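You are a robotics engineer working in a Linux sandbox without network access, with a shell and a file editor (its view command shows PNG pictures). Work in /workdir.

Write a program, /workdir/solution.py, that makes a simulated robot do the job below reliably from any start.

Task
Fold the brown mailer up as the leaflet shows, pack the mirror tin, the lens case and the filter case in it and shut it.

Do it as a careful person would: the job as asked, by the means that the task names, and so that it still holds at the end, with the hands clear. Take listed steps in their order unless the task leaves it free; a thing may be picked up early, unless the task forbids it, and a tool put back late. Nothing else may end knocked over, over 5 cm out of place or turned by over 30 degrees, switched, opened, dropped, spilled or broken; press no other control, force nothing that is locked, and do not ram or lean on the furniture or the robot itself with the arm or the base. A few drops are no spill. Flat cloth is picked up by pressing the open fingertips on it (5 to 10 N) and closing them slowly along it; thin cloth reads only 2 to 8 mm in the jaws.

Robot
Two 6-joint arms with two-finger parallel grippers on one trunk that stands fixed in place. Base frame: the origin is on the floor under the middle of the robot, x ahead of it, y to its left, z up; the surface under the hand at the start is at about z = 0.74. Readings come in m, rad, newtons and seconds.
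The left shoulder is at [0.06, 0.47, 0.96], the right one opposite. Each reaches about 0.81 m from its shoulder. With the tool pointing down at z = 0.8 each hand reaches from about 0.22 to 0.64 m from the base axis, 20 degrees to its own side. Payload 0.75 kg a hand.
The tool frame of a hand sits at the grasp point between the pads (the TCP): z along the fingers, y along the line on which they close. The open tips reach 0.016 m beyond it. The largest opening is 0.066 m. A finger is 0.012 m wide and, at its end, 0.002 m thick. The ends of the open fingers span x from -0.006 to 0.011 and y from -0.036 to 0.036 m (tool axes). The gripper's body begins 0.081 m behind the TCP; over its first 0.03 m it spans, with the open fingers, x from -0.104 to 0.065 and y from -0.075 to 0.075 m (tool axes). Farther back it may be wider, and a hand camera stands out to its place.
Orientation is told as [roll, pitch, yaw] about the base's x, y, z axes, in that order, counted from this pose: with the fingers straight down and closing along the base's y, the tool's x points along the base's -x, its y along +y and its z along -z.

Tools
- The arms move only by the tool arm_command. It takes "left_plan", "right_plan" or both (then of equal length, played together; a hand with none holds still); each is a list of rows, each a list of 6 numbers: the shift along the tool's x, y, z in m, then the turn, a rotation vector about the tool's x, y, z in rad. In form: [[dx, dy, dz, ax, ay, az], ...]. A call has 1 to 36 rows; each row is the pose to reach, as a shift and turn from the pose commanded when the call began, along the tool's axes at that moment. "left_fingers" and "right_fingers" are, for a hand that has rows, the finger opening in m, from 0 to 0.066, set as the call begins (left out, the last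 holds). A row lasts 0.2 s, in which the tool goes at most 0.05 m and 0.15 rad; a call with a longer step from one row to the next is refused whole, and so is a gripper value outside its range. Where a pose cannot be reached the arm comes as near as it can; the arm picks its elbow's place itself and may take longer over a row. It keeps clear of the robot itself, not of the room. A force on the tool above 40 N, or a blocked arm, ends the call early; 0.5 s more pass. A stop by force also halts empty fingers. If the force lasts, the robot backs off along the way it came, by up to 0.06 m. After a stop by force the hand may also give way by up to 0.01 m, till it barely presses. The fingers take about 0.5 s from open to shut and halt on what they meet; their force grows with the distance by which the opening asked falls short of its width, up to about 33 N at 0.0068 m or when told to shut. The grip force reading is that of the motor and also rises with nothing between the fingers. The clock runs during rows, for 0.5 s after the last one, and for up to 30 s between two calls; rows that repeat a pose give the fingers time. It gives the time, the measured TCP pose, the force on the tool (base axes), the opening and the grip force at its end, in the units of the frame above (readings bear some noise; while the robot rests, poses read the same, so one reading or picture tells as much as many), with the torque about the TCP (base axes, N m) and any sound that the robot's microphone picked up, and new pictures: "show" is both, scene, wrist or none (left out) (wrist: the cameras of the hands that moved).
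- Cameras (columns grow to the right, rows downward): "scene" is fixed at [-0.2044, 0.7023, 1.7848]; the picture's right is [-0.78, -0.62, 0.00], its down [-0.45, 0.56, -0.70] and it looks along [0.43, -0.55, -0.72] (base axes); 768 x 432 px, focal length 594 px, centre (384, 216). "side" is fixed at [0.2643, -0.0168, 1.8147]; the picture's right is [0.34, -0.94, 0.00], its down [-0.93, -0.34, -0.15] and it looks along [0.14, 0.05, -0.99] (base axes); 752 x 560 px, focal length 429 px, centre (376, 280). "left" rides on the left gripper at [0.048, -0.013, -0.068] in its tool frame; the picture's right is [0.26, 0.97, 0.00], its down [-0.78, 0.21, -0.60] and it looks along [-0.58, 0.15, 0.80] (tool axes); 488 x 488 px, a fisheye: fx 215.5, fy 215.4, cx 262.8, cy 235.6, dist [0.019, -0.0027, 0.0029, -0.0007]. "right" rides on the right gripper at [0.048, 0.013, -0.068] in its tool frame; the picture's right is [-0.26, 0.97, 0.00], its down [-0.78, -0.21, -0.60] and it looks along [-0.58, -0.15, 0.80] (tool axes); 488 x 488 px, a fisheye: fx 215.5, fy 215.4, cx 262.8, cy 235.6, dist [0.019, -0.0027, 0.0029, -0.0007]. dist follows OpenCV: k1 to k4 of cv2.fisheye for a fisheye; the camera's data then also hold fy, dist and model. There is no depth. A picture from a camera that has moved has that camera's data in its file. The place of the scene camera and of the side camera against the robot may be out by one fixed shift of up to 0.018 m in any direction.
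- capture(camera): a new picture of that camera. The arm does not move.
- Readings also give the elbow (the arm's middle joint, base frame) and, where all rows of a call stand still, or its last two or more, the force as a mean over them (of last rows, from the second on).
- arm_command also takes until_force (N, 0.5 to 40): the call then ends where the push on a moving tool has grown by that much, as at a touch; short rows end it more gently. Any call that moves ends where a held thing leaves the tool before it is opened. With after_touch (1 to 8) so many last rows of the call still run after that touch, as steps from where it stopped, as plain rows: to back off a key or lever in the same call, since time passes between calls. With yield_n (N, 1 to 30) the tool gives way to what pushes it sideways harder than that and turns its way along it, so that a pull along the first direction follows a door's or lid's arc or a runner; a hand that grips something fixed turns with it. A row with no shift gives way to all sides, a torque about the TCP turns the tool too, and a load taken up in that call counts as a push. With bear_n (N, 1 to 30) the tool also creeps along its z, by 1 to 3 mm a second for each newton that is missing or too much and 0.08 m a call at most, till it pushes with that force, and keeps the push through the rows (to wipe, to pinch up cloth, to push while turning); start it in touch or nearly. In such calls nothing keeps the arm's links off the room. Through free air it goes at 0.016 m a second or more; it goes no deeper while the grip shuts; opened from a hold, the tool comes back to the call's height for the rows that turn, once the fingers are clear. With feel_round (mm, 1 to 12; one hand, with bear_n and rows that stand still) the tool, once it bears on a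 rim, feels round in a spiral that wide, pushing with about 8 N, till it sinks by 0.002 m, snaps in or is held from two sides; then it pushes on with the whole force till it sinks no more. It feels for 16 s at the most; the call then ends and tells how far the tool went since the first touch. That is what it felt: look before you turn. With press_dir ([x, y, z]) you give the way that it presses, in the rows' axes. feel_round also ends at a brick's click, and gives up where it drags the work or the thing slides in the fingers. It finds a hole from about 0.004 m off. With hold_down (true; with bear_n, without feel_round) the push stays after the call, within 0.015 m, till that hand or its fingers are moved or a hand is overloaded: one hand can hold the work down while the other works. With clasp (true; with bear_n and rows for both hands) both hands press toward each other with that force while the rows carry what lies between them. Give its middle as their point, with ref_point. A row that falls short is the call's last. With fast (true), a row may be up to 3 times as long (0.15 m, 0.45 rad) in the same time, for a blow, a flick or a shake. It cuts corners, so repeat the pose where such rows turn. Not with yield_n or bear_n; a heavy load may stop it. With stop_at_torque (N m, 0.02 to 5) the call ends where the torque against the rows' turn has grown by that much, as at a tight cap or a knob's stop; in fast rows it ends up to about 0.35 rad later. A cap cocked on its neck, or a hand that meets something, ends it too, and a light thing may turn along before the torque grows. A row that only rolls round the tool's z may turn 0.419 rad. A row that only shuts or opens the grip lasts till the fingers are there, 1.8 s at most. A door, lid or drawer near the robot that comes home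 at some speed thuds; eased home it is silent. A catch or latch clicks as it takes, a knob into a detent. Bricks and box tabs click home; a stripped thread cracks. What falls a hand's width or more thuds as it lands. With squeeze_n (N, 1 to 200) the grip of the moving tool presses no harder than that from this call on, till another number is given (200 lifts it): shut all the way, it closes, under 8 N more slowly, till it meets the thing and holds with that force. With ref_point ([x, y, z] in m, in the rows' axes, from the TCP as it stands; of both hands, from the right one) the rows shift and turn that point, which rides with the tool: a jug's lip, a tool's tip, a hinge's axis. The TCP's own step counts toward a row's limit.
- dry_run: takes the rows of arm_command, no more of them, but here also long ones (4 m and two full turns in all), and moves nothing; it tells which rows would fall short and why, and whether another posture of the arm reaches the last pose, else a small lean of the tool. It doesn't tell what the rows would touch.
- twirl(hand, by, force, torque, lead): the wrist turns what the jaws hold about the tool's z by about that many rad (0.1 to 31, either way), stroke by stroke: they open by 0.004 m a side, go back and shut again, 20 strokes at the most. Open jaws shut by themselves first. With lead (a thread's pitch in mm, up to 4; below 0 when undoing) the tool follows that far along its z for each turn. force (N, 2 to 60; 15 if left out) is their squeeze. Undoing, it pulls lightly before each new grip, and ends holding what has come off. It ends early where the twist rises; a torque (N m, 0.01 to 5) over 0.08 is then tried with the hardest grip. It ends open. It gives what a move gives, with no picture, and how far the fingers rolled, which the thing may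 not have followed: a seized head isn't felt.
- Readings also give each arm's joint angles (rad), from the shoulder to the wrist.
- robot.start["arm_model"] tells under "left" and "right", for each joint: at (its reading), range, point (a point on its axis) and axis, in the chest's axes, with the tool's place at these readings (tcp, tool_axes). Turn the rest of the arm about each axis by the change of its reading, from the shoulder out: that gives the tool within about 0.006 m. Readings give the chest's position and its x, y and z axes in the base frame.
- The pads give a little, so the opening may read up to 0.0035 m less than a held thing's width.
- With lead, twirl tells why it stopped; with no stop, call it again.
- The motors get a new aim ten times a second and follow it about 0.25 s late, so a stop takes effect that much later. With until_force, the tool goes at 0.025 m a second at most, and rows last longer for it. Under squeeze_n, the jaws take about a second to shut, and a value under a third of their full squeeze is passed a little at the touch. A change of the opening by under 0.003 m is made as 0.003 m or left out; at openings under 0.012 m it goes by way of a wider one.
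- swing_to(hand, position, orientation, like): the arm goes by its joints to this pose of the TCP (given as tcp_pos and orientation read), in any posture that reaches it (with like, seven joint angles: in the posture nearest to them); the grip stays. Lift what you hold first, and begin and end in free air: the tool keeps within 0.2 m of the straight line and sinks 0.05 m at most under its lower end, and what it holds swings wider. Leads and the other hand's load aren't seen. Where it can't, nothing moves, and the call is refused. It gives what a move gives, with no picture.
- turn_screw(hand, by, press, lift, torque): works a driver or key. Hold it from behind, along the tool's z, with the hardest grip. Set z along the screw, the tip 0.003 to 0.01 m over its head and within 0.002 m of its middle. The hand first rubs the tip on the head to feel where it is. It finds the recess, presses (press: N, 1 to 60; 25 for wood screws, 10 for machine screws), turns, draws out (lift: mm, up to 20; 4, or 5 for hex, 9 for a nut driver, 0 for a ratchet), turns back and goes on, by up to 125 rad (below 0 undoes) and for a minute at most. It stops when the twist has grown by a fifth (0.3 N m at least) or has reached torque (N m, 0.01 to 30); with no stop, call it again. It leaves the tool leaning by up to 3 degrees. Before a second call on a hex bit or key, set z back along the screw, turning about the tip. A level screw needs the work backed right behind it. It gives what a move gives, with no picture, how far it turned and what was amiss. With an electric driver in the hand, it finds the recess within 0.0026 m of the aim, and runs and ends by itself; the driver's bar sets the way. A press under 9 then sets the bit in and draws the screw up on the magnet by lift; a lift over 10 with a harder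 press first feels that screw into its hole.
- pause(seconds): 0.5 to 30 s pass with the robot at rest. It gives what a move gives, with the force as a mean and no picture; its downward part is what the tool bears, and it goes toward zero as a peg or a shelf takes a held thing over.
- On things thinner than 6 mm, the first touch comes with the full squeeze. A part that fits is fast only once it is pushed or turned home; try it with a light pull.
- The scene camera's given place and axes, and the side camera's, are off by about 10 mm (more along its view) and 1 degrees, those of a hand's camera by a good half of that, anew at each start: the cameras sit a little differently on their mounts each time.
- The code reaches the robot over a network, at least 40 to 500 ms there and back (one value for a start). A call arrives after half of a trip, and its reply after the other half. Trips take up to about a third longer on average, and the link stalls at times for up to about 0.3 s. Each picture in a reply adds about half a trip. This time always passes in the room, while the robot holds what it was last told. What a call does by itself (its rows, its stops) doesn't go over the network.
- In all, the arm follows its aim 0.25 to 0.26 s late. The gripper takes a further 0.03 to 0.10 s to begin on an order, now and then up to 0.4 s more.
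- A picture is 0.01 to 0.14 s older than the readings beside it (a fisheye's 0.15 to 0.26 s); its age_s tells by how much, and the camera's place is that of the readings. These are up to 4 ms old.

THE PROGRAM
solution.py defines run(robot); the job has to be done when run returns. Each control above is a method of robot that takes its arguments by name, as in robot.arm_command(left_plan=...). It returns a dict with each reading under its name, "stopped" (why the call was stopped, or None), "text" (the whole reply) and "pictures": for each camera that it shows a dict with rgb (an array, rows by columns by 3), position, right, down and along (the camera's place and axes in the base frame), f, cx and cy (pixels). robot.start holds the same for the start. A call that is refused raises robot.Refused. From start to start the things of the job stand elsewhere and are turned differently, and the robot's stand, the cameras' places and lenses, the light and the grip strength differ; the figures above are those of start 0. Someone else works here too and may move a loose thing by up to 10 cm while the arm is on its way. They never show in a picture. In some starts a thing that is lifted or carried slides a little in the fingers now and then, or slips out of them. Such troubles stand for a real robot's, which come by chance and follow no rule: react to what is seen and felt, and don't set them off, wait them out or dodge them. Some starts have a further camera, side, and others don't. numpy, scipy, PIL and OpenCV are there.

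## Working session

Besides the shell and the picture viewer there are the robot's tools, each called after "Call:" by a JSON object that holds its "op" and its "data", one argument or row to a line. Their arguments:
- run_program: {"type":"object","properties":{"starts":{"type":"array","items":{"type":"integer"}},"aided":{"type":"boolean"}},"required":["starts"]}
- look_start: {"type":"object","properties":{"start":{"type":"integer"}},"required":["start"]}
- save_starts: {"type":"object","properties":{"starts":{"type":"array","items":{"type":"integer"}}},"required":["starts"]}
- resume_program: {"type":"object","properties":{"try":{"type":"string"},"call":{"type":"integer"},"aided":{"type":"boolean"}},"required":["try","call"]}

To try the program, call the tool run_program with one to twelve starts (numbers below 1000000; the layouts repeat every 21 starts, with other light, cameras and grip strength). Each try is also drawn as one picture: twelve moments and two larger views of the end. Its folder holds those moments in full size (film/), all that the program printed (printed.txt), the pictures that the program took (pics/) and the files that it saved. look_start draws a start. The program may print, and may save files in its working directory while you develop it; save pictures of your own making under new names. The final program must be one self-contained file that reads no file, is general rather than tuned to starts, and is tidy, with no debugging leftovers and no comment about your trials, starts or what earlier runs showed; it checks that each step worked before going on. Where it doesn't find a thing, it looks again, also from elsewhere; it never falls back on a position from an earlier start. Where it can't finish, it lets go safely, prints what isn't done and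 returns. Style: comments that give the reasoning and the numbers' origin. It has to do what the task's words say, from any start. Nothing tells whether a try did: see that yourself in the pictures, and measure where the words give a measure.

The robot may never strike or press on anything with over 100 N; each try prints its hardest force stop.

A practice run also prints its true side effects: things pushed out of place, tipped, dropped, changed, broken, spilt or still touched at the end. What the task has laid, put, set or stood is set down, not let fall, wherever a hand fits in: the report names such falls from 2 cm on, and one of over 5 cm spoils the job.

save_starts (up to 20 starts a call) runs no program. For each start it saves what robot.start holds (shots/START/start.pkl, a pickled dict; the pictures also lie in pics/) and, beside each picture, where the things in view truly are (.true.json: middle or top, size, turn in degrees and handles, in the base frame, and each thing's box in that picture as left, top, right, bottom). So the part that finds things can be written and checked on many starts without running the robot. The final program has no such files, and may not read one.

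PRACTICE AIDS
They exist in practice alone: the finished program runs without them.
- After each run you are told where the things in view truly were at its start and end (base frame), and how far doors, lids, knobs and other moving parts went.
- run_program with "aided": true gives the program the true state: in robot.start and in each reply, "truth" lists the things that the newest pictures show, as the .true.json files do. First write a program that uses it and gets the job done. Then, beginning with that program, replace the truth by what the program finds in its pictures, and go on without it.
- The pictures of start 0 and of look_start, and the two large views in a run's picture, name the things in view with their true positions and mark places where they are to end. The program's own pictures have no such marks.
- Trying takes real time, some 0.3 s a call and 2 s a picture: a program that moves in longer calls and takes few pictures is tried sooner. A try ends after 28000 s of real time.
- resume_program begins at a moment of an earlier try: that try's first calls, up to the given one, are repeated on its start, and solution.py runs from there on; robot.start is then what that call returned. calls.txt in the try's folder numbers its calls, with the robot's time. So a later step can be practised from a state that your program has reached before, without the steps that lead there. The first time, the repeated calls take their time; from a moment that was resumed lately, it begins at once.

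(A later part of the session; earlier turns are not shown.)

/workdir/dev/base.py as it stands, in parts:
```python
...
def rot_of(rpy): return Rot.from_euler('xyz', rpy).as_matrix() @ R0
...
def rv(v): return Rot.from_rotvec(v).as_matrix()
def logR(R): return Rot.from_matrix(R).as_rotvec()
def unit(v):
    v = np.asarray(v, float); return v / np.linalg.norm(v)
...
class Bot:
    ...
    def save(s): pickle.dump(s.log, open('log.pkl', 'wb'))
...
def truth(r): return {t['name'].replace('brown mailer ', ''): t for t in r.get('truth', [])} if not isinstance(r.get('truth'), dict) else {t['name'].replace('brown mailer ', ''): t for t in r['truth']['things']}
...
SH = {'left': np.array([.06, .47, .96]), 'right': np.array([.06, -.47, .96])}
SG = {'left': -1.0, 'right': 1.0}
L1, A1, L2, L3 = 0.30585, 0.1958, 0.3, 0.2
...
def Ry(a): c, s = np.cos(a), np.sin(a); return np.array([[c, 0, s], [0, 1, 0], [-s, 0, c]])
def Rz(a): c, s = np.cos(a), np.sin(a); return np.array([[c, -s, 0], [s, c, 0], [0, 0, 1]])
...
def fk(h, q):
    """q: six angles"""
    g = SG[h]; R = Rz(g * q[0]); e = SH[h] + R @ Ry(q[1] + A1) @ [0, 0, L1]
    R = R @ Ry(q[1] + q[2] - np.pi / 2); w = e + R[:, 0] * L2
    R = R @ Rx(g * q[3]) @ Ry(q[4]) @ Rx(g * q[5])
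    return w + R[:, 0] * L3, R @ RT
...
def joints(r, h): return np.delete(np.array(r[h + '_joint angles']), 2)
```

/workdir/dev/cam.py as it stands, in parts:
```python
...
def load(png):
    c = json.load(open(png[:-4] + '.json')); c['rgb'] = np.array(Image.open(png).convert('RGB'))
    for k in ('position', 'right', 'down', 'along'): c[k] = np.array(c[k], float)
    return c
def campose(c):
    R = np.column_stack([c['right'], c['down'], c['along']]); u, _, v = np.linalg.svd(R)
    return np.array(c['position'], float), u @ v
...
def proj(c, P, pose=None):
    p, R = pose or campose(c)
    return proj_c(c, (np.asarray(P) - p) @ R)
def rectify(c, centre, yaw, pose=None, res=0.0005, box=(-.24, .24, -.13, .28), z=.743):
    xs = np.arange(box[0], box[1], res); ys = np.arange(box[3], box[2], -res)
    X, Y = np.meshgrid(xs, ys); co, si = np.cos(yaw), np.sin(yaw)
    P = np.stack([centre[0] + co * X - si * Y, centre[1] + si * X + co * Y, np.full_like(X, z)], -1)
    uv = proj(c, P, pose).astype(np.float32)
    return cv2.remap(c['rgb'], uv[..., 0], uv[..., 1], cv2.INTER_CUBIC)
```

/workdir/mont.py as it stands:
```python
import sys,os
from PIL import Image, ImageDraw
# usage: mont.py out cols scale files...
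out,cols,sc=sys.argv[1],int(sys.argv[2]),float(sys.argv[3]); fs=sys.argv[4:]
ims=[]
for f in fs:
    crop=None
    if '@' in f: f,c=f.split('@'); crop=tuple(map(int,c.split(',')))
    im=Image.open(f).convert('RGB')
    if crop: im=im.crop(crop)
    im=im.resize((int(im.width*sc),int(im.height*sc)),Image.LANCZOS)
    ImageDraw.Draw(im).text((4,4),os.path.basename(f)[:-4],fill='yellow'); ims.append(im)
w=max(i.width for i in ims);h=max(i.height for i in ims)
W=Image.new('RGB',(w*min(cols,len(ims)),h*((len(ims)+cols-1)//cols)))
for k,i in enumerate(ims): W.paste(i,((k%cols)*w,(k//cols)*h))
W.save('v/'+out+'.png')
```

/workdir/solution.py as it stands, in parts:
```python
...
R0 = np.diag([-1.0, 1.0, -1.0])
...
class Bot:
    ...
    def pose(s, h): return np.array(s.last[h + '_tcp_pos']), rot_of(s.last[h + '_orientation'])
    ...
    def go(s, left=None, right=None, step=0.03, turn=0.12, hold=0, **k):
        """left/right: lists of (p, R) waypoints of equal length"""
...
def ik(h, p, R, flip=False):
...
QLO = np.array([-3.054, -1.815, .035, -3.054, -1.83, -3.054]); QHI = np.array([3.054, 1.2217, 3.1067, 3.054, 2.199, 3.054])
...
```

```bash
cd /workdir; cat > dev/flat.py <<'E'
import numpy as np, cv2
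from scipy.ndimage import map_coordinates
HALF = [(0,-100),(5,-101.5),(8.3,-105),(9.5,-109.3),(90,-109.3),(113,-104.5),(137,-91),(137,-57),(135,-54.5),(93.4,-54.5),(93.4,-51.5),(151.3,-51.5),(151.3,-48.3),(158.4,-48.3),(212.5,-45),
 (212.5,45),(158.4,48.3),(151.3,48.3),(151.3,51.5),(93.4,51.5),(93.4,54.5),(135,54.5),(137,57),(137,91),(113,104.5),(90,109.3),(82,110.5),(95,114),(110,126),(122,143),(129,160),(130.5,170),(130,184),(82,201.5),(82,209.1),(77.5,209.1),(77.5,240),(75,250),(68,257),(58,260),(0,260)]
def outline():
    H = np.array(HALF) / 1000
    return np.vstack([H, H[-2:0:-1] * [-1, 1]])
def samples(step=.004):
    O = outline(); P = []; T = []; S = []
    for i, (a, b) in enumerate(zip(O, np.roll(O, -1, 0))):
        L = np.linalg.norm(b - a)
        if L < .006: continue
        n = max(1, int((L - .003) / step))
        for u in (np.arange(n) + .5) / n:
            p = a + (b - a) / L * (.0015 + u * (L - .003))
            if abs(abs(p[1]) - .053) < .003 and abs(p[0]) < .139: continue
            if abs(p[0]) > .21 and abs(p[1]) < .011: continue
            if abs(p[0]) < .1 and abs(p[1] - .11) < .006: continue
            P.append(p); T.append((b - a) / L); S.append(i)
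    P = np.array(P); T = np.array(T)
    return np.c_[P, np.zeros(len(P))], np.c_[T[:, 1], -T[:, 0], np.zeros(len(P))], np.array(S)
def sample_img(im, uv):
    return cv2.remap(im, uv[..., 0].astype(np.float32), uv[..., 1].astype(np.float32), cv2.INTER_LINEAR, borderValue=0)
def fit_flat(c, p, R, reach=(30, 20, 12, 6, 3, 3)):
    """camera pose (p,R) in the blank's frame (z=0 at top face)"""
    P, N, S = samples(); im = cv2.GaussianBlur(c['rgb'].astype(np.float32), (0, 0), .7)
    lg = np.log(im + 8); sat = lg[..., 0] - lg[..., 2]; lum = im.mean(2)
    for L in reach:
        uv = proj(c, P, (p, R)); T = np.cross([0, 0, 1], N)
        t = proj(c, P + T * 1e-4, (p, R)) - uv; n = np.c_[t[:, 1], -t[:, 0]]; n /= np.linalg.norm(n, axis=1)[:, None]
        o = proj(c, P + N * 1e-4, (p, R)) - uv; n *= np.sign((o * n).sum(1))[:, None]; ppm = (o * n).sum(1) * 10
        s = np.arange(-L - 3, L + 3.01, .5); g = uv[:, None] + s[None, :, None] * n[:, None]
        Sa = sample_img(sat, g); Lu = sample_img(lum, g)
        d = Sa[:, :-6] - Sa[:, 6:]; sm = s[3:-3]
        valid = (np.minimum(Lu[:, :-6], Lu[:, 6:]) > 35)
        d = np.where(valid, d, 0) * np.exp(-.5 * (sm / (1.5 * L))**2)
        k = np.clip(d.argmax(1), 1, d.shape[1] - 2); i = np.arange(len(P)); a, b_, e = d[i, k - 1], d[i, k], d[i, k + 1]
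        off = sm[k] + .5 * np.clip(.5 * (a - e) / (a - 2 * b_ + e - 1e-9), -1, 1)
        good = (b_ > .08) & (Lu[i, np.minimum(k + 8, len(s) - 1)] > Lu[i, np.maximum(k - 2, 0)] * 1.05)
        # side faces turned to the camera end at the lower edge
        Pz = P.copy(); Pz[:, 2] = np.where(((p - P) * N).sum(1) > 0, -.003, 0) * SIDE
        tgt = uv + off[:, None] * n
        for it in range(4):
            f = lambda x: ((proj(c, Pz, (p + x[:3], rv(x[3:]) @ R)) - tgt) * n).sum(1)
            r = f(np.zeros(6)); J = np.stack([(f(np.eye(6)[j] * 1e-5) - r) / 1e-5 for j in range(6)], 1)
            w = good / (1 + (r / max(.6, L / 4))**2)
            x = -np.linalg.solve(J.T @ (J * w[:, None]) + np.diag([1e4] * 3 + [1e3] * 3) * (L / 3)**2, J.T @ (w * r))
            p = p + x[:3]; R = rv(x[3:]) @ R
    r = ((proj(c, Pz, (p, R)) - tgt) * n).sum(1)
    return p, R, dict(good=good, r=r, mm=-r / ppm, S=S, uv=proj(c, Pz, (p, R)), tgt=tgt, facing=((p - P) * N).sum(1) > 0, P=P, cov=np.linalg.inv(J.T @ (J * w[:, None]) + np.eye(6)), ppm=ppm)
SIDE = 1.0
E
cat > t3.py <<'E'
import glob,sys
for f in ('base','cam','flat'): exec(open(f'dev/{f}.py').read())
def blank_pose(tr):
    T=truth({'truth':tr}); c=np.array(T['brown mailer']['centre']); return c,np.radians(T['brown mailer']['yaw'])
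out={}
for run in sorted(glob.glob('runs/003_*')):
    L=pickle.load(open(run+'/log.pkl','rb')); L=[l for l in L if l[1].get('show')]
    fs=[f for f in sorted(glob.glob(run+'/pics/*.png')) if '000_' not in f]
    c0,yaw=blank_pose(L[0][2]['truth']); c0[2]=.743; B=Rz(yaw); print(run)
    for k,(l,f) in enumerate(zip(L,fs)):
        h=f.split('_')[-1][:-4]; c=load(f); p,R=campose(c)
        p1,R1,I=fit_flat(c,B.T@(p-c0),B.T@R)
        p2,R2=c0+B@p1,B@R1; tp=np.array(l[2][h+'_tcp_pos']); tR=rot_of(l[2][h+'_orientation'])
        dR=R2@R.T; tcp2=p2+dR@(tp-p)
        g=I['good']&(abs(I['r'])<2)
        print(h[0],g.sum(),'rms %.2f'%np.sqrt((I['r'][g]**2).mean()),'dtcp',np.round((tcp2-tp)*1e3,1),'drot',np.round(np.degrees(logR(dR)),1),'tool',np.round(np.degrees(tR.T@logR(dR)),1),'q',np.round(joints(l[2],h),2))
        out.setdefault(run,[]).append((h,f,l,p,R,p2,R2,I))
        im=cv2.resize(c['rgb'],None,fx=2,fy=2)
        for u,gg in zip(I['uv'],g): cv2.circle(im,tuple(int(x*2+1) for x in u),1,(0,255,0) if gg else (255,0,0),-1)
        Image.fromarray(im).save(f'v/f_{run[-2:]}_{k}.png')
pickle.dump(out,open('calib003.pkl','wb'))
E
python3 t3.py | head -50
```

```text
runs/003_start19
r 211 rms 0.37 dtcp [-2.4 -1.4  1.3] drot [-0.2 -2.2  0.7] tool [ 0.1 -1.9 -1.2] q [1.06 0.39 1.5  0.1  1.04 1.03]
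r 190 rms 0.40 dtcp [3.5 6.3 3.1] drot [-0.8 -1.9  0.2] tool [ 0.4  2.  -0.3] q [ 0.96  0.87  0.74  0.02  1.51 -1.57]
r 242 rms 0.30 dtcp [-5.9  0.8  1.9] drot [ 0.1 -2.   1.2] tool [-1.2 -1.2 -1.7] q [ 1.14  0.38  1.7  -0.11  0.71  1.77]
r 204 rms 0.37 dtcp [-1.8 -3.1 -0.2] drot [-0.4 -2.   1. ] tool [ 0.9 -1.3 -1.6] q [0.82 0.48 1.6  0.31 0.8  0.27]
r 207 rms 0.36 dtcp [ 2.3 -1.6  0.6] drot [-0.5 -1.7  1. ] tool [ 1.4 -0.3 -1.4] q [ 0.72  0.44  1.62  0.25  0.88 -0.46]
r 172 rms 0.35 dtcp [ 1.3 -1.   2.6] drot [-0.3 -1.9  1.1] tool [ 1.4 -1.  -1.3] q [0.86 0.58 1.46 0.02 0.95 0.  ]
r 230 rms 0.38 dtcp [-2.6 -0.9  2.1] drot [-0.3 -2.   0.9] tool [-0.1 -1.9 -1.2] q [0.96 0.51 1.43 0.02 1.06 1.15]
r 227 rms 0.41 dtcp [-2.  -1.1  0.3] drot [-0.4 -1.7  2. ] tool [-0.1 -0.6 -2.6] q [ 0.9   0.2   2.24  0.75  0.08 -0.56]
r 215 rms 0.40 dtcp [ 3.8  1.8 -1. ] drot [-1.3 -1.3  0.5] tool [-0.1  1.8 -0.7] q [ 0.55  0.82  0.99  0.48  1.36 -1.88]
r 229 rms 0.38 dtcp [ 1.1 -0.5  1.2] drot [-0.6 -1.4  1.5] tool [ 0.7  0.1 -2. ] q [ 0.62  0.3   1.99  0.44  0.47 -1.1 ]
r 219 rms 0.31 dtcp [-7.4 -3.5 -6. ] drot [-1.3 -1.3  0.9] tool [ 1.4 -0.5 -1.4] q [ 0.42  0.63  1.59  1.07  1.   -0.09]
r 203 rms 0.36 dtcp [-4.4 -4.3 -5.6] drot [-1.1 -1.1  1.3] tool [ 1.   0.6 -1.7] q [ 0.45  0.39  2.03  1.18  0.77 -0.93]
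l 190 rms 0.36 dtcp [ 2.9 -2.5  2.5] drot [-0.8 -1.3  1.4] tool [ 0.4 -1.9 -0.6] q [0.87 0.37 1.93 0.59 0.58 0.14]
l 214 rms 0.41 dtcp [-2.3 -4.2  3.3] drot [-1.9 -0.5  0.6] tool [ 1.9  0.2 -0.8] q [ 1.05  0.57  1.48 -0.04  0.7   1.55]
l 188 rms 0.39 dtcp [-6.2 -2.2  1.6] drot [-2.1 -1.3  0.4] tool [ 0.1  2.5 -0.4] q [0.95 0.67 1.18 0.01 1.11 3.05]
l 188 rms 0.44 dtcp [-6.4 -2.3  1.8] drot [-2.2 -1.4  0.5] tool [ 0.1  2.6 -0.4] q [0.92 0.69 1.15 0.04 1.14 3.06]
l 188 rms 0.45 dtcp [-5.3 -1.6  1.5] drot [-2.2 -1.1  0.9] tool [-0.2  2.5 -0.8] q [0.92 0.69 1.15 0.05 1.15 3.06]
l 203 rms 0.37 dtcp [ 7.4 -7.7 17.7] drot [-4.  -4.1  1.5] tool [4.6 3.5 1.1] q [0.74 1.16 0.26 0.46 1.9  2.3 ]
l 173 rms 0.36 dtcp [-1.9  1.7  1.5] drot [-1.4 -1.4  1.5] tool [ 0.8  2.2 -0.8] q [0.76 0.3  1.91 0.54 0.61 2.56]
l 207 rms 0.43 dtcp [-3.1 -0.   2.3] drot [-1.8 -1.4  1.2] tool [-0.4  2.4 -0.8] q [0.78 0.28 1.97 0.41 0.49 3.05]
l 207 rms 0.42 dtcp [-3.1  0.5  1.9] drot [-1.8 -1.4  1.3] tool [-0.4  2.4 -0.8] q [0.78 0.28 1.97 0.41 0.49 3.05]
l 196 rms 0.41 dtcp [-2.3 -0.4  2.5] drot [-2.  -1.2  1.3] tool [-0.4  2.4 -1. ] q [0.84 0.23 2.07 0.36 0.37 3.05]
l 249 rms 0.33 dtcp [-1.   4.4  1.9] drot [-0.7 -1.6  1.2] tool [ 1.6  1.4 -0.4] q [0.88 0.22 2.23 1.01 0.07 2.01]
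l 259 rms 0.37 dtcp [-2.9  4.1 -1.7] drot [ 1.  -1.4  1.2] tool [-0.3  2.  -0.2] q [0.54 0.24 2.41 1.41 0.45 3.06]
runs/003_start2
r 197 rms 0.32 dtcp [ 3.3 -2.5 -4.4] drot [-1.7 -0.9  0.5] tool [ 1.7 -0.7 -0.7] q [1.01 0.44 1.42 0.12 1.06 0.98]
r 180 rms 0.41 dtcp [-0.7 -3.7 -4. ] drot [-0.7  1.5 -0. ] tool [-1.4 -0.8  0.1] q [ 0.92  1.02  0.44  0.02  1.66 -1.6 ]
r 227 rms 0.38 dtcp [ 4.7 -2.8 -5.2] drot [-2.4 -0.8  0. ] tool [ 1.6 -1.8 -0.7] q [ 1.09  0.43  1.62 -0.08  0.74  1.7 ]
r 190 rms 0.36 dtcp [ 2.3  0.5 -4. ] drot [-1.  -0.3  0.6] tool [ 1.   0.3 -0.7] q [0.79 0.56 1.47 0.31 0.87 0.26]
r 212 rms 0.34 dtcp [ 0.9  2.8 -3.1] drot [-0.3  0.2  0.2] tool [-0.1  0.4 -0.1] q [ 0.69  0.51  1.5   0.25  0.93 -0.48]
r 183 rms 0.37 dtcp [ 2.6 -0.1 -3.8] drot [-0.9 -0.2  0.4] tool [ 0.6  0.6 -0.5] q [ 0.83  0.65  1.33  0.03  1.02 -0.04]
r 225 rms 0.37 dtcp [ 3.5 -2.7 -4. ] drot [-2.  -0.6  0.3] tool [ 1.8 -0.9 -0.5] q [0.92 0.57 1.32 0.04 1.11 1.11]
r 223 rms 0.35 dtcp [ 0.7  8.4 -2.8] drot [-0.  -0.   1.8] tool [-1.1  0.3 -1.5] q [ 0.83  0.25  2.17  0.96  0.13 -0.82]
r 208 rms 0.35 dtcp [-0.8  4.4 -4.3] drot [0.3 0.6 1. ] tool [-1.  -0.3 -0.6] q [ 0.59  0.33  1.91  0.46  0.5  -1.16]
r 230 rms 0.38 dtcp [ 0.9  5.7 -0.9] drot [ 1.  -0.2  1.1] tool [-1.2  0.1 -1. ] q [ 0.43  0.42  1.91  1.12  0.8  -0.9 ]
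r 148 rms 0.31 dtcp [-3.4 -0.1 -3.9] drot [-0.2  1.7  1.3] tool [-1.4 -1.6 -0.4] q [ 0.71  0.89  1.01  0.44  1.08 -2.06]
r 187 rms 0.41 dtcp [-1.3  0.7 -4.2] drot [-0.2  1.3  0.9] tool [-1.3 -0.6 -0.6] q [ 0.71  0.7   1.29  0.15  1.   -1.48]
l 215 rms 0.38 dtcp [-3.4 -9.1  7.3] drot [-1.6 -3.6 -2.6] tool [-1.7  2.8  3.3] q [ 0.78  0.81  0.89  0.18  1.34 -2.27]
l 225 rms 0.37 dtcp [-1.8 -4.8  5.4] drot [-0.2 -4.6 -2.1] tool [-2.   2.4  4. ] q [ 0.55  0.58  1.51  0.57  0.95 -2.15]
l 183 rms 0.39 dtcp [-0.6 -7.2  5.9] drot [-0.8 -4.5 -2.5] tool [-3.5  0.3  3.8] q [ 0.64  0.7   1.29  0.36  1.08 -1.29]
l 236 rms 0.40 dtcp [-7.9  0.3  3. ] drot [ 3.2 -5.1 -3.2] tool [0.2 2.3 6.4] q [ 0.63  0.41  1.96  1.3   0.35 -3.02]
l 184 rms 0.36 dtcp [ -4.6 -12.5  10.8] drot [-1.6 -3.6 -3.8] tool [-3.7 -1.6  3.7] q [ 0.94  0.62  1.22 -0.13  1.08 -0.84]
l 242 rms 0.39 dtcp [ 0.  -9.7  6.2] drot [-1.9 -3.8 -3.1] tool [-1.1 -3.7  3.5] q [0.95 0.72 1.06 0.12 1.35 0.22]
l 234 rms 0.31 dtcp [-9.7  7.1 -1.9] drot [ 3.9 -3.  -2.4] tool [-2.8  0.7  4.6] q [ 0.83  0.3   2.26  2.14  0.35 -1.52]
l 223 rms 0.32 dtcp [-2.  -3.6  6.7] drot [-0.6 -4.8 -2.4] tool [ 1.4 -2.9  4.4] q [0.89 0.27 1.88 0.44 0.6  0.74]
l 166 rms 0.39 dtcp [ -6.5 -13.   10.7] drot [-1.3 -4.  -3.4] tool [-3.8 -0.   3.8] q [ 0.88  0.74  1.12 -0.04  1.01 -1.22]
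l 202 rms 0.45 dtcp [ 1.6 -4.2  3.5] drot [-0.2 -4.6 -2.6] tool [-1.7 -2.9  4. ] q [ 0.65  0.68  1.4   0.47  1.01 -0.03]
l 202 rms 0.38 dtcp [  0.4 -12.4  13.9] drot [-2.4 -3.9 -3.3] tool [ 4.1 -1.9  3.4] q [0.96 1.19 0.24 0.02 1.69 1.54]
l 257 rms 0.37 dtcp [ 0.8 -7.1  6.6] drot [-1.2 -4.4 -2.9] tool [-1.9 -3.2  3.9] q [ 0.8   0.55  1.38  0.23  1.09 -0.11]Exception ignored on flushing sys.stdout:
BrokenPipeError: [Errno 32] Broken pipe
```

```bash
cd /workdir; python3 t3.py > /dev/null; cat > t4.py <<'E'
for f in ('base','cam','flat'): exec(open(f'dev/{f}.py').read())
from scipy.optimize import least_squares
D=pickle.load(open('calib003.pkl','rb'))
O=outline()*1000; n=len(HALF)-1
acc={}
for run in D:
    for h,f,l,p,R,p2,R2,I in D[run]:
        g=I['good']&(abs(I['r'])<2)&(I['ppm']>.8)
        for s,m,fa in zip(I['S'][g],I['mm'][g],I['facing'][g]): acc.setdefault((s if s<n else 2*n-1-s,bool(fa)),[]).append(m)
for s in range(n):
    if (s,False) in acc: print(HALF[s],HALF[s+1],[ (round(float(np.median(acc.get((s,fa),[np.nan]))),2),len(acc.get((s,fa),[]))) for fa in (False,True)])
for run in D:
  for hh in ('left','right'):
    X=[d for d in D[run] if d[0]==hh]
    def res(x,mode):
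        out=[]
        for h,f,l,p,R,p2,R2,I in X:
            q=joints(l[2],h); tp,tR=fk(h,q); pc=tR.T@(p-tp); Rc=tR.T@R
            dq=x[:6].copy()
            if mode>=1:
                G=grav(h,q); dq+=x[12:18]*G
            a,A=fk(h,q+dq); pp=a+A@(pc+x[6:9]); RR=A@rv(x[9:12])@Rc
            W=Rz(x[18]); m=np.array([.4,0,0]); pp=W@(pp-m)+m+x[19:22]; RR=W@RR
            out+=[(pp+RR@Rc.T@-pc-(p2+R2@Rc.T@-pc))/.001,logR(RR@R2.T)/.003]
        return np.r_[np.concatenate(out),x[:6]/.05,x[6:9]/.005,x[9:12]/.01,x[12:18]/.02,x[18]/.005,x[19:22]/.0005]
    def grav(h,q):
        def U(q):
            tp,tR=fk(h,q); w=tp-tR[:,2]*.2; e=SH[h]+Rz(SG[h]*q[0])@Ry(q[1]+A1)@[0,0,L1]
            return 9.81*(.9*e[2]+.7*w[2]+.9*(w+tR[:,2]*.09-tR[:,0]*.01)[2])
        return np.array([-(U(q+np.eye(6)[j]*1e-5)-U(q))/1e-5 for j in range(6)])
    for mode in (0,1):
        s=least_squares(res,np.zeros(22),args=(mode,)); r=s.fun[:6*len(X)].reshape(-1,6)
        print(run,hh,mode,'pos rms',np.round(np.sqrt((r[:,:3]**2).mean(0)),2),'rot',np.round(np.degrees(np.sqrt((r[:,3:]**2).mean(0))*.003),2),'dq',np.round(np.degrees(s.x[:6]),1),'cam',np.round(s.x[6:9]*1e3,1),np.round(np.degrees(s.x[9:12]),1),'c',np.round(np.degrees(s.x[12:18]),2) if mode else '')
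E
python3 t4.py
```

```text
(9.5, -109.3) (90, -109.3) [(-0.13, 605), (-0.07, 129)]
(90, -109.3) (113, -104.5) [(-0.63, 109), (-0.29, 23)]
(113, -104.5) (137, -91) [(0.3, 75), (0.68, 13)]
(137, -91) (137, -57) [(-0.19, 121), (-0.18, 85)]
(93.4, -51.5) (151.3, -51.5) [(1.19, 38), (1.03, 44)]
(151.3, -48.3) (158.4, -48.3) [(0.21, 16), (0.17, 21)]
(158.4, -48.3) (212.5, -45) [(0.34, 98), (0.31, 122)]
(212.5, -45) (212.5, 45) [(0.51, 125), (0.46, 28)]
(212.5, 45) (158.4, 48.3) [(-0.04, 179), (-0.05, 221)]
(158.4, 48.3) (151.3, 48.3) [(-0.17, 23), (-0.3, 24)]
(151.3, 51.5) (93.4, 51.5) [(0.81, 81), (0.67, 72)]
(137, 57) (137, 91) [(-0.24, 201), (-0.18, 143)]
(137, 91) (113, 104.5) [(-0.02, 187), (-0.09, 134)]
(113, 104.5) (90, 109.3) [(-0.31, 93), (-0.16, 77)]
(95, 114) (110, 126) [(-0.15, 86), (-0.08, 117)]
(110, 126) (122, 143) [(0.54, 80), (0.77, 107)]
(122, 143) (129, 160) [(1.55, 13), (1.78, 18)]
(129, 160) (130.5, 170) [(0.35, 13), (0.44, 25)]
(130.5, 170) (130, 184) [(0.01, 36), (0.19, 35)]
(130, 184) (82, 201.5) [(0.28, 255), (0.42, 84)]
(82, 201.5) (82, 209.1) [(0.27, 10), (0.3, 20)]
(77.5, 209.1) (77.5, 240) [(-0.54, 47), (-0.49, 100)]
(77.5, 240) (75, 250) [(-0.58, 3), (-0.5, 9)]
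(75, 250) (68, 257) [(-0.74, 6), (-0.76, 4)]
(68, 257) (58, 260) [(-0.49, 9), (nan, 0)]
(58, 260) (0, 260) [(-0.27, 108), (nan, 0)]
runs/003_start19 left 0 pos rms [3.31 1.19 3.74] rot [0.62 0.87 0.3 ] dq [ 0.2 -2.5  2.1  0.6 -2.1  0. ] cam [-2.4  0.6  6.4] [ 0.2  0.1 -0. ] c 
runs/003_start19 left 1 pos rms [2.71 0.97 3.81] rot [0.59 0.64 0.3 ] dq [ 0.3 -0.  -0.5  0.6 -2.4  0.2] cam [-3.2 -0.5  4.4] [ 0.1  0.  -0. ] c [ 0.   -0.22  0.51  0.93  2.01  0.73]
runs/003_start19 right 0 pos rms [0.35 0.41 0.35] rot [0.12 0.08 0.13] dq [ 0.8 -0.  -0.1 -2.  -0.6  0. ] cam [ 1.9 -4.9 -2. ] [-0.2 -0.2  0.1] c 
runs/003_start19 right 1 pos rms [0.31 0.41 0.25] rot [0.12 0.09 0.13] dq [ 0.8  0.3 -0.4 -2.  -0.7  0.1] cam [ 1.9 -4.8 -2.3] [-0.2 -0.2  0.1] c [ 0.   -0.03  0.07 -0.14  0.02 -0.33]
runs/003_start2 left 0 pos rms [0.98 0.88 1.47] rot [0.31 0.32 0.46] dq [ 1.4 -1.7  1.5 -1.8 -3.3 -2. ] cam [-1.7  0.3  0.3] [-0.1 -0.2  0.1] c 
runs/003_start2 left 1 pos rms [0.91 0.72 1.28] rot [0.28 0.32 0.43] dq [ 1.4 -0.6  0.6 -1.7 -3.3 -2.2] cam [-1.7  0.4 -0.4] [-0.1 -0.2  0.1] c [ 0.   -0.09  0.19  0.72 -0.32  2.63]
runs/003_start2 right 0 pos rms [0.55 0.65 0.49] rot [0.17 0.1  0.24] dq [-0.1  0.7 -1.1 -0.6  1.9 -0.3] cam [-1.3  0.1  3.5] [ 0.2 -1.1 -0. ] c 
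runs/003_start2 right 1 pos rms [0.57 0.69 0.35] rot [0.13 0.11 0.23] dq [-0.1  1.1 -1.  -0.7  2.  -0.4] cam [-1.2  0.   3.2] [ 0.2 -1.1 -0. ] c [-0.   -0.02 -0.05 -0.69 -0.21 -0.83]
runs/003_start5 left 0 pos rms [1.1  0.84 0.78] rot [0.13 0.12 0.16] dq [-0.2 -0.9  0.9  1.8 -1.7 -1.2] cam [-2.2 -0.7  5.6] [-0.3  0.   0.1] c 
runs/003_start5 left 1 pos rms [0.97 0.81 0.57] rot [0.15 0.12 0.16] dq [-0.2 -1.3  0.7  1.8 -1.9 -1.1] cam [-2.2 -0.7  5.5] [-0.3  0.   0.1] c [-0.    0.03  0.1   0.5  -0.53 -0.11]
runs/003_start5 right 0 pos rms [0.43 0.66 0.33] rot [0.17 0.31 0.36] dq [ 0.4  0.1 -0.1 -0.9 -0.3  1.2] cam [ 6.  -3.1 -3.3] [-0.2 -0.6  0.1] c 
runs/003_start5 right 1 pos rms [0.45 0.76 0.41] rot [0.14 0.26 0.37] dq [ 0.4  0.1  0.5 -0.9 -0.3  1.3] cam [ 5.9 -3.1 -2.6] [-0.2 -0.7  0.1] c [-0.    0.   -0.15  0.29  0.63 -1.14]
```

```bash
cd /workdir; cat > t5.py <<'E'
for f in ('base','cam'): exec(open(f'dev/{f}.py').read())
# top-down maps at table height, in base frame: x up, y left
ims=[]
for s,cam,z in [(0,'side',.74),(4,'side',.74),(6,'side',.74),(16,'side',.74),(0,'side',.833),(4,'side',.833),(6,'side',.833),(16,'side',.833)]:
    c=load(f'shots/{s}/pics/000_{cam}.png'); im=rectify(c,[0,0],-np.pi/2,res=.002,box=(-.5,.5,0,.8),z=z).copy()
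    for x in np.arange(0,.8,.1): cv2.line(im,(0,int((.8-x)/.002)),(500,int((.8-x)/.002)),(0,255,255),1); cv2.putText(im,'%.1f'%x,(2,int((.8-x)/.002)-2),0,.4,(255,255,0))
    ims.append(im)
Image.fromarray(np.vstack([np.hstack(ims[:4]),np.hstack(ims[4:])[200:]])).save('v/a.png')
E
python3 t5.py
```

```text
(no output)
```

View /workdir/v/a.png

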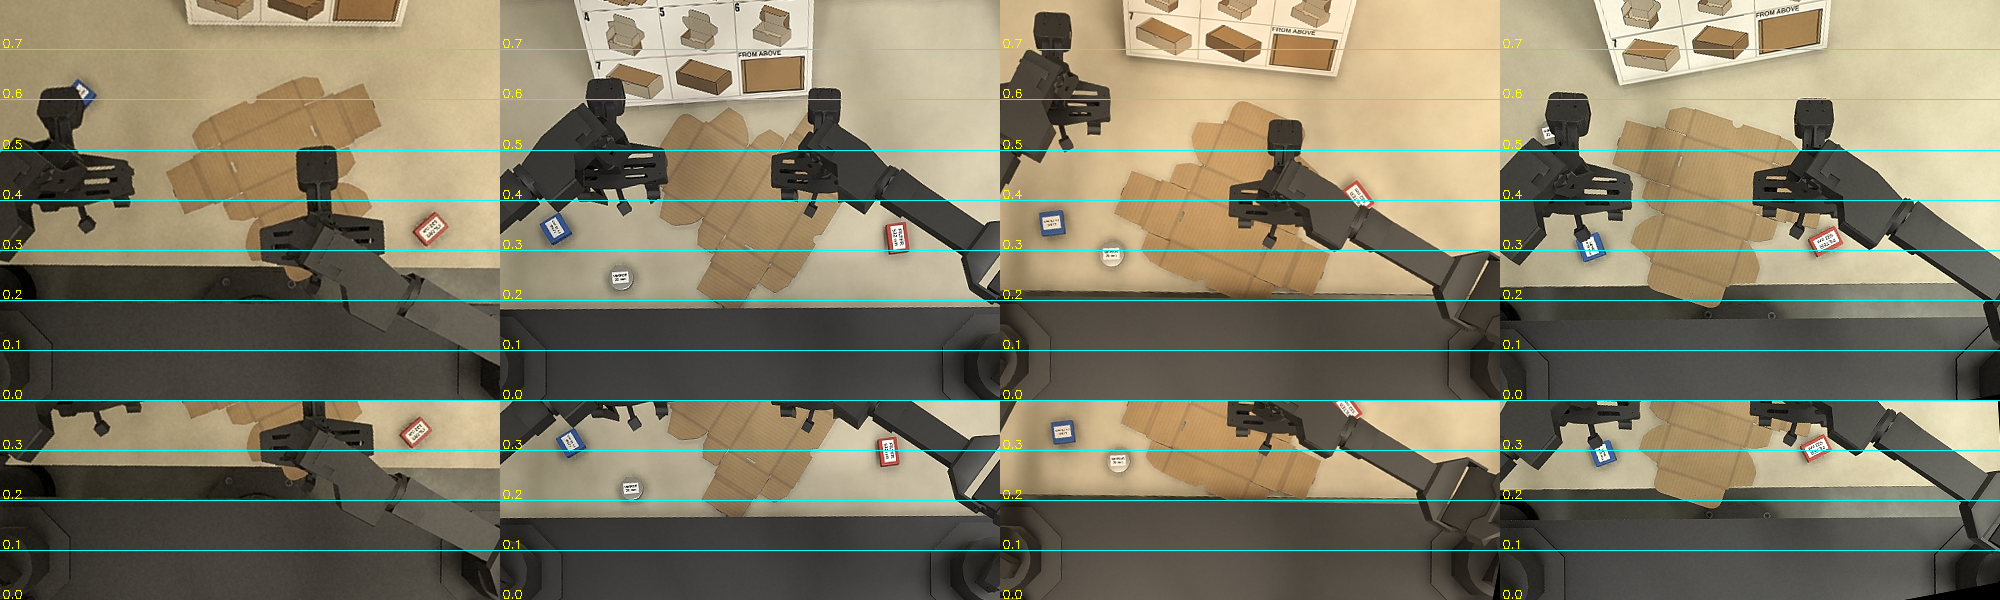

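```bash
cd /workdir; head -c 1200 runs/002_start0/printed.txt | head -1 | tail -c 500
python3 - <<'E'
s=open('dev/flat.py').read()
a=s.index('HALF ='); b=s.index('def outline')
s=s[:a]+'''HALF = [(0,-100),(5,-101.5),(8.3,-105),(9.5,-109.2),(90,-109.2),(111,-104.5),(136.8,-91.3),(136.8,-57),(135,-54.5),(93.4,-54.5),(93.4,-52.4),(151.3,-52.4),(151.3,-48.4),(158.4,-48.4),(213,-45.2),
 (213,45.2),(158.4,48.4),(151.3,48.4),(151.3,52.4),(93.4,52.4),(93.4,54.5),(135,54.5),(136.8,57),(136.8,91.3),(111,104.5),(90,109.2),(82,110.5),(95,114),(110,126),(123.3,142.5),(130.2,160),(130.6,170),(130,184.3),(82.3,201.8),(82.3,209.1),(77,209.1),(77,240),(74.4,249.7),(67.5,256.6),(58,259.7),(0,259.7)]
'''+s[b:]
open('dev/flat.py','w').write(s)
E
cat > dev/cal.py <<'E'
from scipy.optimize import least_squares
A = np.array
def prep(c):
    return c
class Cal:
    def __init__(s): s.x = np.zeros(12); s.obs = []
    def add(s, h, q, p, R, p2, R2):
        tp, tR = fk(h, q); s.obs.append((q, tR.T @ (p - tp), tR.T @ R, p2, R2))
        def res(x):
            out = []
            for q, pc, Rc, p2, R2 in s.obs:
                a, M = fk(h, q + x[:6]); pp = a + M @ (pc + x[6:9]); RR = M @ rv(x[9:12]) @ Rc
                out += [(pp + RR @ Rc.T @ -pc - (p2 + R2 @ Rc.T @ -pc)) / .001, logR(RR @ R2.T) / .004]
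            return np.r_[np.concatenate(out), x[:6] / A([.015, .015, .015, .04, .04, .04]), x[6:9] / .004, x[9:12] / .01]
        s.x = least_squares(res, s.x).x
class Rig(Bot):
    def __init__(s, robot, state=None):
        Bot.__init__(s, robot); s.cal = {'left': Cal(), 'right': Cal()}
        if state:
            s.cmd = state['cmd']
            for h in s.cal: s.cal[h].x = state['x'][h]
    def call(s, name, **k):
        r = Bot.call(s, name, **k); s.log[-1] += ({h: s.cal[h].x.copy() for h in s.cal},)
        return r
    def true(s, h): return fk(h, joints(s.last, h) + s.cal[h].x[:6])
    def tocmd(s, h, p, R):
        q = ik(h, A(p, float), R)
        if q is None: raise ValueError('out of reach %s %s' % (h, p))
        if np.any(q < QLO) or np.any(q > QHI): print('LIMIT', h, np.round(q, 2))
        return fk(h, q - s.cal[h].x[:6])
    def mv(s, left=None, right=None, **k):
        W = {h: [s.tocmd(h, *x) for x in (w if isinstance(w, list) else [w])] for h, w in (('left', left), ('right', right)) if w is not None}
        before = dict(s.cmd); r = s.go(**W, **k)
        if r['stopped']:
            for h in W:   # the command lies on the path, where the tool got to
                path = [before[h]] + W[h]; m = s.pose(h)[0]; best = None
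                for (a, Ra), (b, Rb) in zip(path, path[1:]):
                    u = np.clip((m - a) @ (b - a) / ((b - a) @ (b - a) + 1e-12), -1 if a is path[0][0] else 0, 1); pt = a + u * (b - a)
                    if best is None or np.linalg.norm(pt - m) < best[0]: best = (np.linalg.norm(pt - m), pt, Ra @ rv(max(u, 0) * logR(Ra.T @ Rb)))
                s.cmd[h] = best[1:]
            s.log[-1] = s.log[-1][:3] + (dict(s.cmd),) + s.log[-1][4:]
        return r
    def calibrate(s, c0, yaw):
        park = {'left': (A([.3, .38, 1.0]), R0), 'right': (A([.3, -.38, 1.0]), R0)}
        s.go(**park, step=.045); B = Rz(yaw); c0 = A([c0[0], c0[1], .743])
        for h in ('right', 'left'):
            for az, tilt, roll, d in ((1.0, .3, -1.2, .13), (1.6, .7, -1.2, .13), (1.6, .7, 0, .13), (.5, .6, 0, .13), (1.0, .4, 1.4, .13)):
                az *= SG[h]; R = Rz(az) @ Ry(-tilt) @ Rz(roll * SG[h]) @ R0
                p = c0 + [.02, 0, 0] - R[:, 2] * d + R[:, 0] * .02; p[1] += -SG[h] * .04 - c0[1]
                r = s.go(**{h: (p, R)}, hold=2, step=.045, turn=.14, show='wrist')
                c = r['pictures'][h]; p, R = campose(c)
                p1, R1, I = fit_flat(c, B.T @ (p - c0), B.T @ R)
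                s.cal[h].add(h, joints(r, h), p, R, c0 + B @ p1, B @ R1)
            s.go(**{h: park[h]}, step=.045, turn=.14); print(h, np.round(np.degrees(s.cal[h].x[:6]), 1), np.round(s.cal[h].x[6:9] * 1e3, 1))
def angles(r):
    return ' '.join('%s=%.0f' % (''.join(w[0] for w in n.split()), t['now']) for n, t in sorted(truth(r).items()) if 'now' in t and abs(t['now']) > .5)
E
cat > dev/e3.py <<'E'
def run(robot):
    b = Rig(robot); m = truth(robot.start)['brown mailer']
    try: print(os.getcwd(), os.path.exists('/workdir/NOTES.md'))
    except Exception as e: print(e)
    b.calibrate(m['centre'], np.radians(m['yaw'])); b.save(); print(len(b.log))
E
cat > mk.py <<'E'
import sys,pickle,base64
# mk.py exp [run call]
src=''.join(open(f'dev/{f}.py').read() for f in ('base','cam','flat','cal'))
st=None
if len(sys.argv)>2:
    L=pickle.load(open(f'runs/{sys.argv[2]}/log.pkl','rb')); n=int(sys.argv[3]) if len(sys.argv)>3 else len(L)
    l=L[n-1]; st={'cmd':l[3],'x':l[5]}
src+='STATE = pickle.loads(%r)\n'%pickle.dumps(st)
open('solution.py','w').write(src+open(f'dev/{sys.argv[1]}.py').read())
E
python3 mk.py e3
```

```text
['stopped', 'text', 'time_s', 'left_tcp_pos', 'left_orientation', 'left_wrist_force', 'left_torque', 'left_grip_width', 'left_finger_force', 'left_joint angles', 'left_elbow', 'right_tcp_pos', 'right_orientation', 'right_wrist_force', 'right_torque', 'right_grip_width', 'right_finger_force', 'right_joint angles', 'right_elbow', 'chest position', 'chest axes', 'truth', 'pictures', 'arm_model'] <class 'list'> /workdir/runs/002_start0 ['Refused', 'start']
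```

Call:
{"op": "run_program", "data": {
  "starts": [9],
  "aided": true
}}

```text
start 9: the program ran to its end; ended at 38 s after 13 calls; force stops 0; side effects: none; picture: runs/004_start9/film.png
truly, at the start (base frame, m): brown mailer middle [0.367, 0.065, 0.741], turned -97.0 degrees; mirror tin middle [0.365, 0.356, 0.748], turned 42.0 degrees; brown mailer inside top [0.371, 0.064, 0.743], turned -97.0 degrees; lens case middle [0.554, 0.258, 0.748], turned -77.0 degrees; filter case middle [0.257, -0.204, 0.748], turned 59.0 degrees; brown mailer right wall top middle [0.349, -0.089, 0.741], turned to -0.0 degrees (shut 90.0, open 0.0); brown mailer right outer wall middle [0.352, -0.057, 0.741], turned to -0.0 degrees (shut 90.0, open 0.0); brown mailer right inner wall middle [0.345, -0.12, 0.741], turned to -0.0 degrees (shut 90.0, open 0.0); brown mailer right front ear middle [0.275, -0.037, 0.741], turned to -0.0 degrees (shut 90.0, open 0.0); brown mailer right back ear middle [0.432, -0.056, 0.741], turned to 0.0 degrees (shut 90.0, open 0.0); brown mailer right lid wing middle [0.513, -0.056, 0.741], turned to 0.0 degrees (shut 90.0, open 0.0); brown mailer front wall middle [0.287, 0.074, 0.741], turned to 0.0 degrees (shut 90.0, open 0.0); brown mailer back wall middle [0.447, 0.055, 0.741], turned to -0.0 degrees (shut 90.0, open 0.0); brown mailer left inner wall middle [0.389, 0.25, 0.741], turned to -0.0 degrees (shut 90.0, open 0.0); brown mailer left wall top middle [0.385, 0.219, 0.741], turned to -0.0 degrees (shut 90.0, open 0.0); brown mailer lid middle [0.525, 0.046, 0.741], turned to -0.0 degrees (shut 90.0, open 0.0)
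truly, at the end (base frame, m): brown mailer middle [0.367, 0.065, 0.741], turned -97.0 degrees; mirror tin middle [0.365, 0.356, 0.748], turned 42.0 degrees; brown mailer inside top [0.371, 0.064, 0.743], turned -97.0 degrees; lens case middle [0.554, 0.258, 0.748], turned -77.0 degrees; filter case middle [0.257, -0.204, 0.748], turned 59.0 degrees; lens tissue pack middle [0.355, -0.523, 0.771], turned -90.0 degrees; brown mailer left inner wall middle [0.389, 0.25, 0.741], turned to -0.0 degrees (shut 90.0, open 0.0); brown mailer left wall top middle [0.385, 0.219, 0.741], turned to -0.0 degrees (shut 90.0, open 0.0); acetone dropper middle [0.265, -0.502, 0.785], turned -90.0 degrees; brown mailer left outer wall middle [0.381, 0.186, 0.741], turned to -0.0 degrees (shut 90.0, open 0.0); brown mailer left back ear middle [0.459, 0.167, 0.741], turned to 0.0 degrees (shut 90.0, open 0.0); cleaning caddy middle [0.49, -0.61, 0.754], turned -90.0 degrees; lens brush middle [0.265, -0.564, 0.786], turned -90.0 degrees; brown mailer left lid wing middle [0.538, 0.148, 0.741], turned to 0.0 degrees (shut 90.0, open 0.0); brown mailer left front ear middle [0.302, 0.186, 0.741], turned to -0.0 degrees (shut 90.0, open 0.0); brown mailer right inner wall middle [0.345, -0.12, 0.741], turned to -0.0 degrees (shut 90.0, open 0.0)
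truly, parts that move: brown mailer right wall top turns from 90 (shut) to 0 (open) degrees: -0 at the start, -0 to -0 on the way, -0 at the end; brown mailer right outer wall turns from 90 (shut) to 0 (open) degrees: -0 at the start, -0 to -0 on the way, -0 at the end; brown mailer right inner wall turns from 90 (shut) to 0 (open) degrees: -0 at the start, -0 to -0 on the way, -0 at the end; brown mailer right front ear turns from 90 (shut) to 0 (open) degrees: -0 at the start, -0 to -0 on the way, -0 at the end; brown mailer right back ear turns from 90 (shut) to 0 (open) degrees: 0 at the start, 0 to 0 on the way, 0 at the end; brown mailer right lid wing turns from 90 (shut) to 0 (open) degrees: 0 at the start, 0 to 0 on the way, 0 at the end; brown mailer front wall turns from 90 (shut) to 0 (open) degrees: 0 at the start, 0 to 0 on the way, 0 at the end; brown mailer back wall turns from 90 (shut) to 0 (open) degrees: -0 at the start, -0 to -0 on the way, -0 at the end
/workdir/runs/004_start9 True
right [-1.   0.3 -0.3  1.3  1.6 -3.4] [-4.4 -7.   9.9]
left [-0.5  1.  -1.5  0.1  2.9 -0.6] [-0.2  7.8 -2.3]
13
```

```bash
cd /workdir; cat > t6.py <<'E'
for f in ('base','cam'): exec(open(f'dev/{f}.py').read())
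rows=[]
for h,f in (('right','runs/002_start0/pics/002_right.png'),('right','runs/004_start9/pics/002_right.png'),('left','runs/004_start9/pics/007_left.png')):
    c=load(f); im=(255*(c['rgb']/255.)**.55).astype(np.uint8)
    im=cv2.resize(im[110:330,60:488],None,fx=3,fy=3,interpolation=cv2.INTER_CUBIC)
    s=1 if h=='right' else -1
    pc=np.array([.048,.013*s,-.068]); al=unit([-.58,-.15*s,.8]); ri=unit([-.26*s,.97,0]); Rc=np.column_stack([ri,np.cross(al,ri),al])
    for y in (-.033,.033):
        for x in (-.006,.006,.011):
            u=proj(c,[x,y,.016],(pc,Rc)); cv2.circle(im,(int((u[0]-60)*3+1),int((u[1]-110)*3+1)),3,(255,0,0),-1)
    rows.append(im[:450])
Image.fromarray(np.vstack(rows)).save('v/a.png')
E
ls runs/004_start9/pics | grep png | tr '\n' ' '; python3 t6.py
```

```text
000_left.png 000_right.png 000_scene.png 000_side.png 002_right.png 003_right.png 005_right.png 006_right.png 007_right.png 010_left.png 012_left.png 013_left.png 015_left.png 016_left.png Traceback (most recent call last):
  File "/workdir/t6.py", line 4, in <module>
    c=load(f); im=(255*(c['rgb']/255.)**.55).astype(np.uint8)
  File "<string>", line 4, in load
FileNotFoundError: [Errno 2] No such file or directory: 'runs/004_start9/pics/007_left.json'
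```

View /workdir/v/a.png

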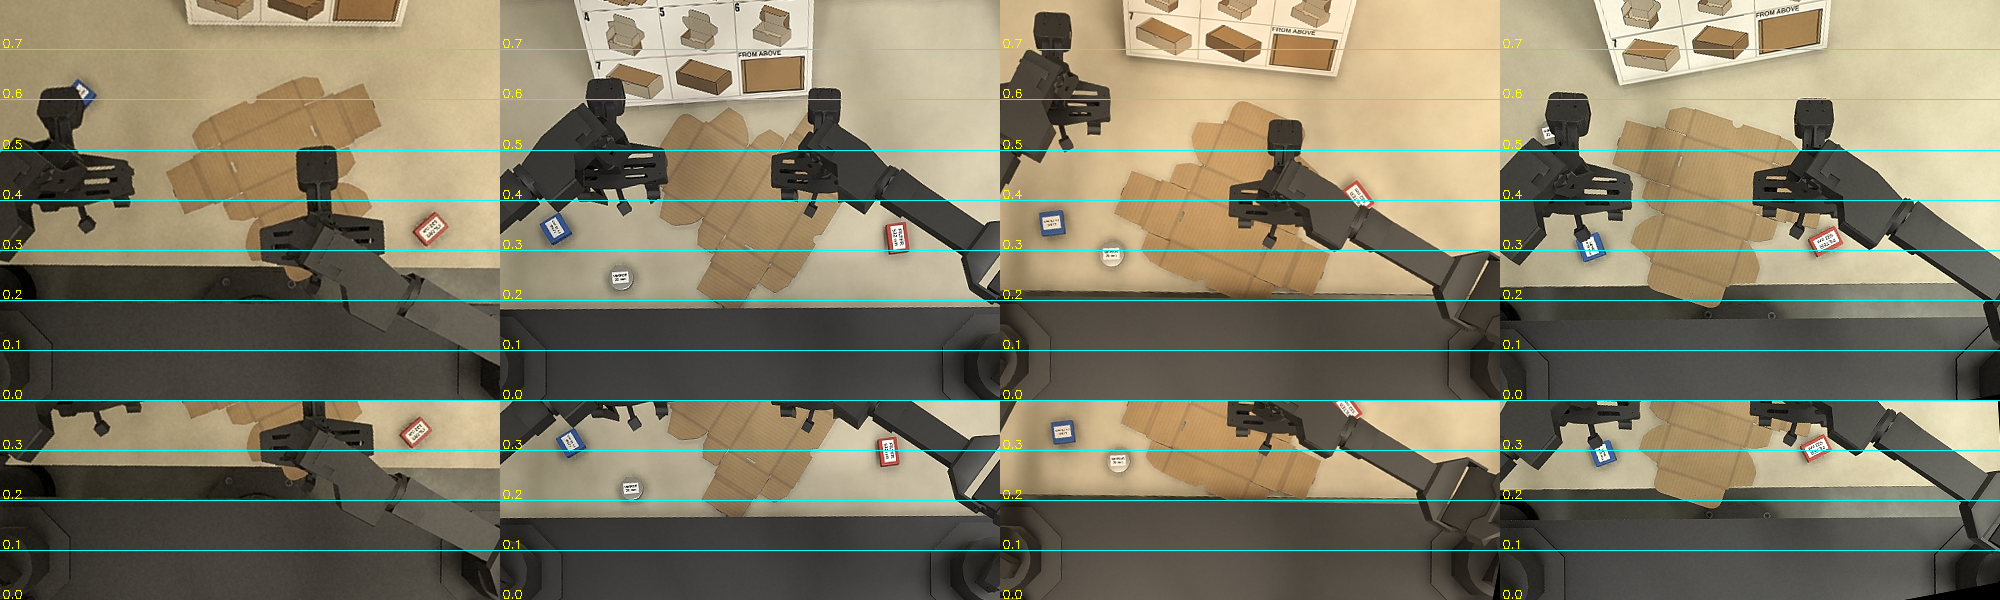

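```bash
cd /workdir; cat > t6.py <<'E'
for f in ('base','cam'): exec(open(f'dev/{f}.py').read())
rows=[]
for h in ('right','left'):
    acc=[]
    for s in range(20):
        d=pickle.load(open(f'shots/{s}/start.pkl','rb')); c=d['pictures'][h]; p,R=campose(c); tR=rot_of(d[h+'_orientation'])
        if s<10 and h=='right': print(s,np.round(tR.T@(p-d[h+'_tcp_pos'])*1e3,1),np.round(np.degrees(logR(tR.T@R)),1))
        acc.append(c['rgb'].mean(2)<45)
    rows.append((np.mean(acc,0)*255).astype(np.uint8))
Image.fromarray(np.hstack(rows)).save('v/a.png')
E
python3 t6.py
```

```text
0 [ 47.9  13.2 -68.5] [-25.7 -33.3 100.9]
1 [ 47.7  12.3 -68.1] [-25.6 -33.4 100.7]
2 [ 48.   13.3 -68.4] [-25.8 -33.4 100.8]
3 [ 47.5  13.2 -68.5] [-25.6 -33.3 100.8]
4 [ 48.2  12.9 -68.3] [-25.7 -33.5 100.8]
5 [ 48.1  12.1 -68.4] [-25.6 -33.3 100.8]
6 [ 48.   12.4 -68.1] [-25.6 -33.3 100.7]
7 [ 48.1  12.5 -68.6] [-25.6 -33.4 100.8]
8 [ 47.6  13.1 -68.3] [-25.5 -33.4 100.9]
9 [ 47.3  13.1 -68.5] [-25.7 -33.4 100.7]
```

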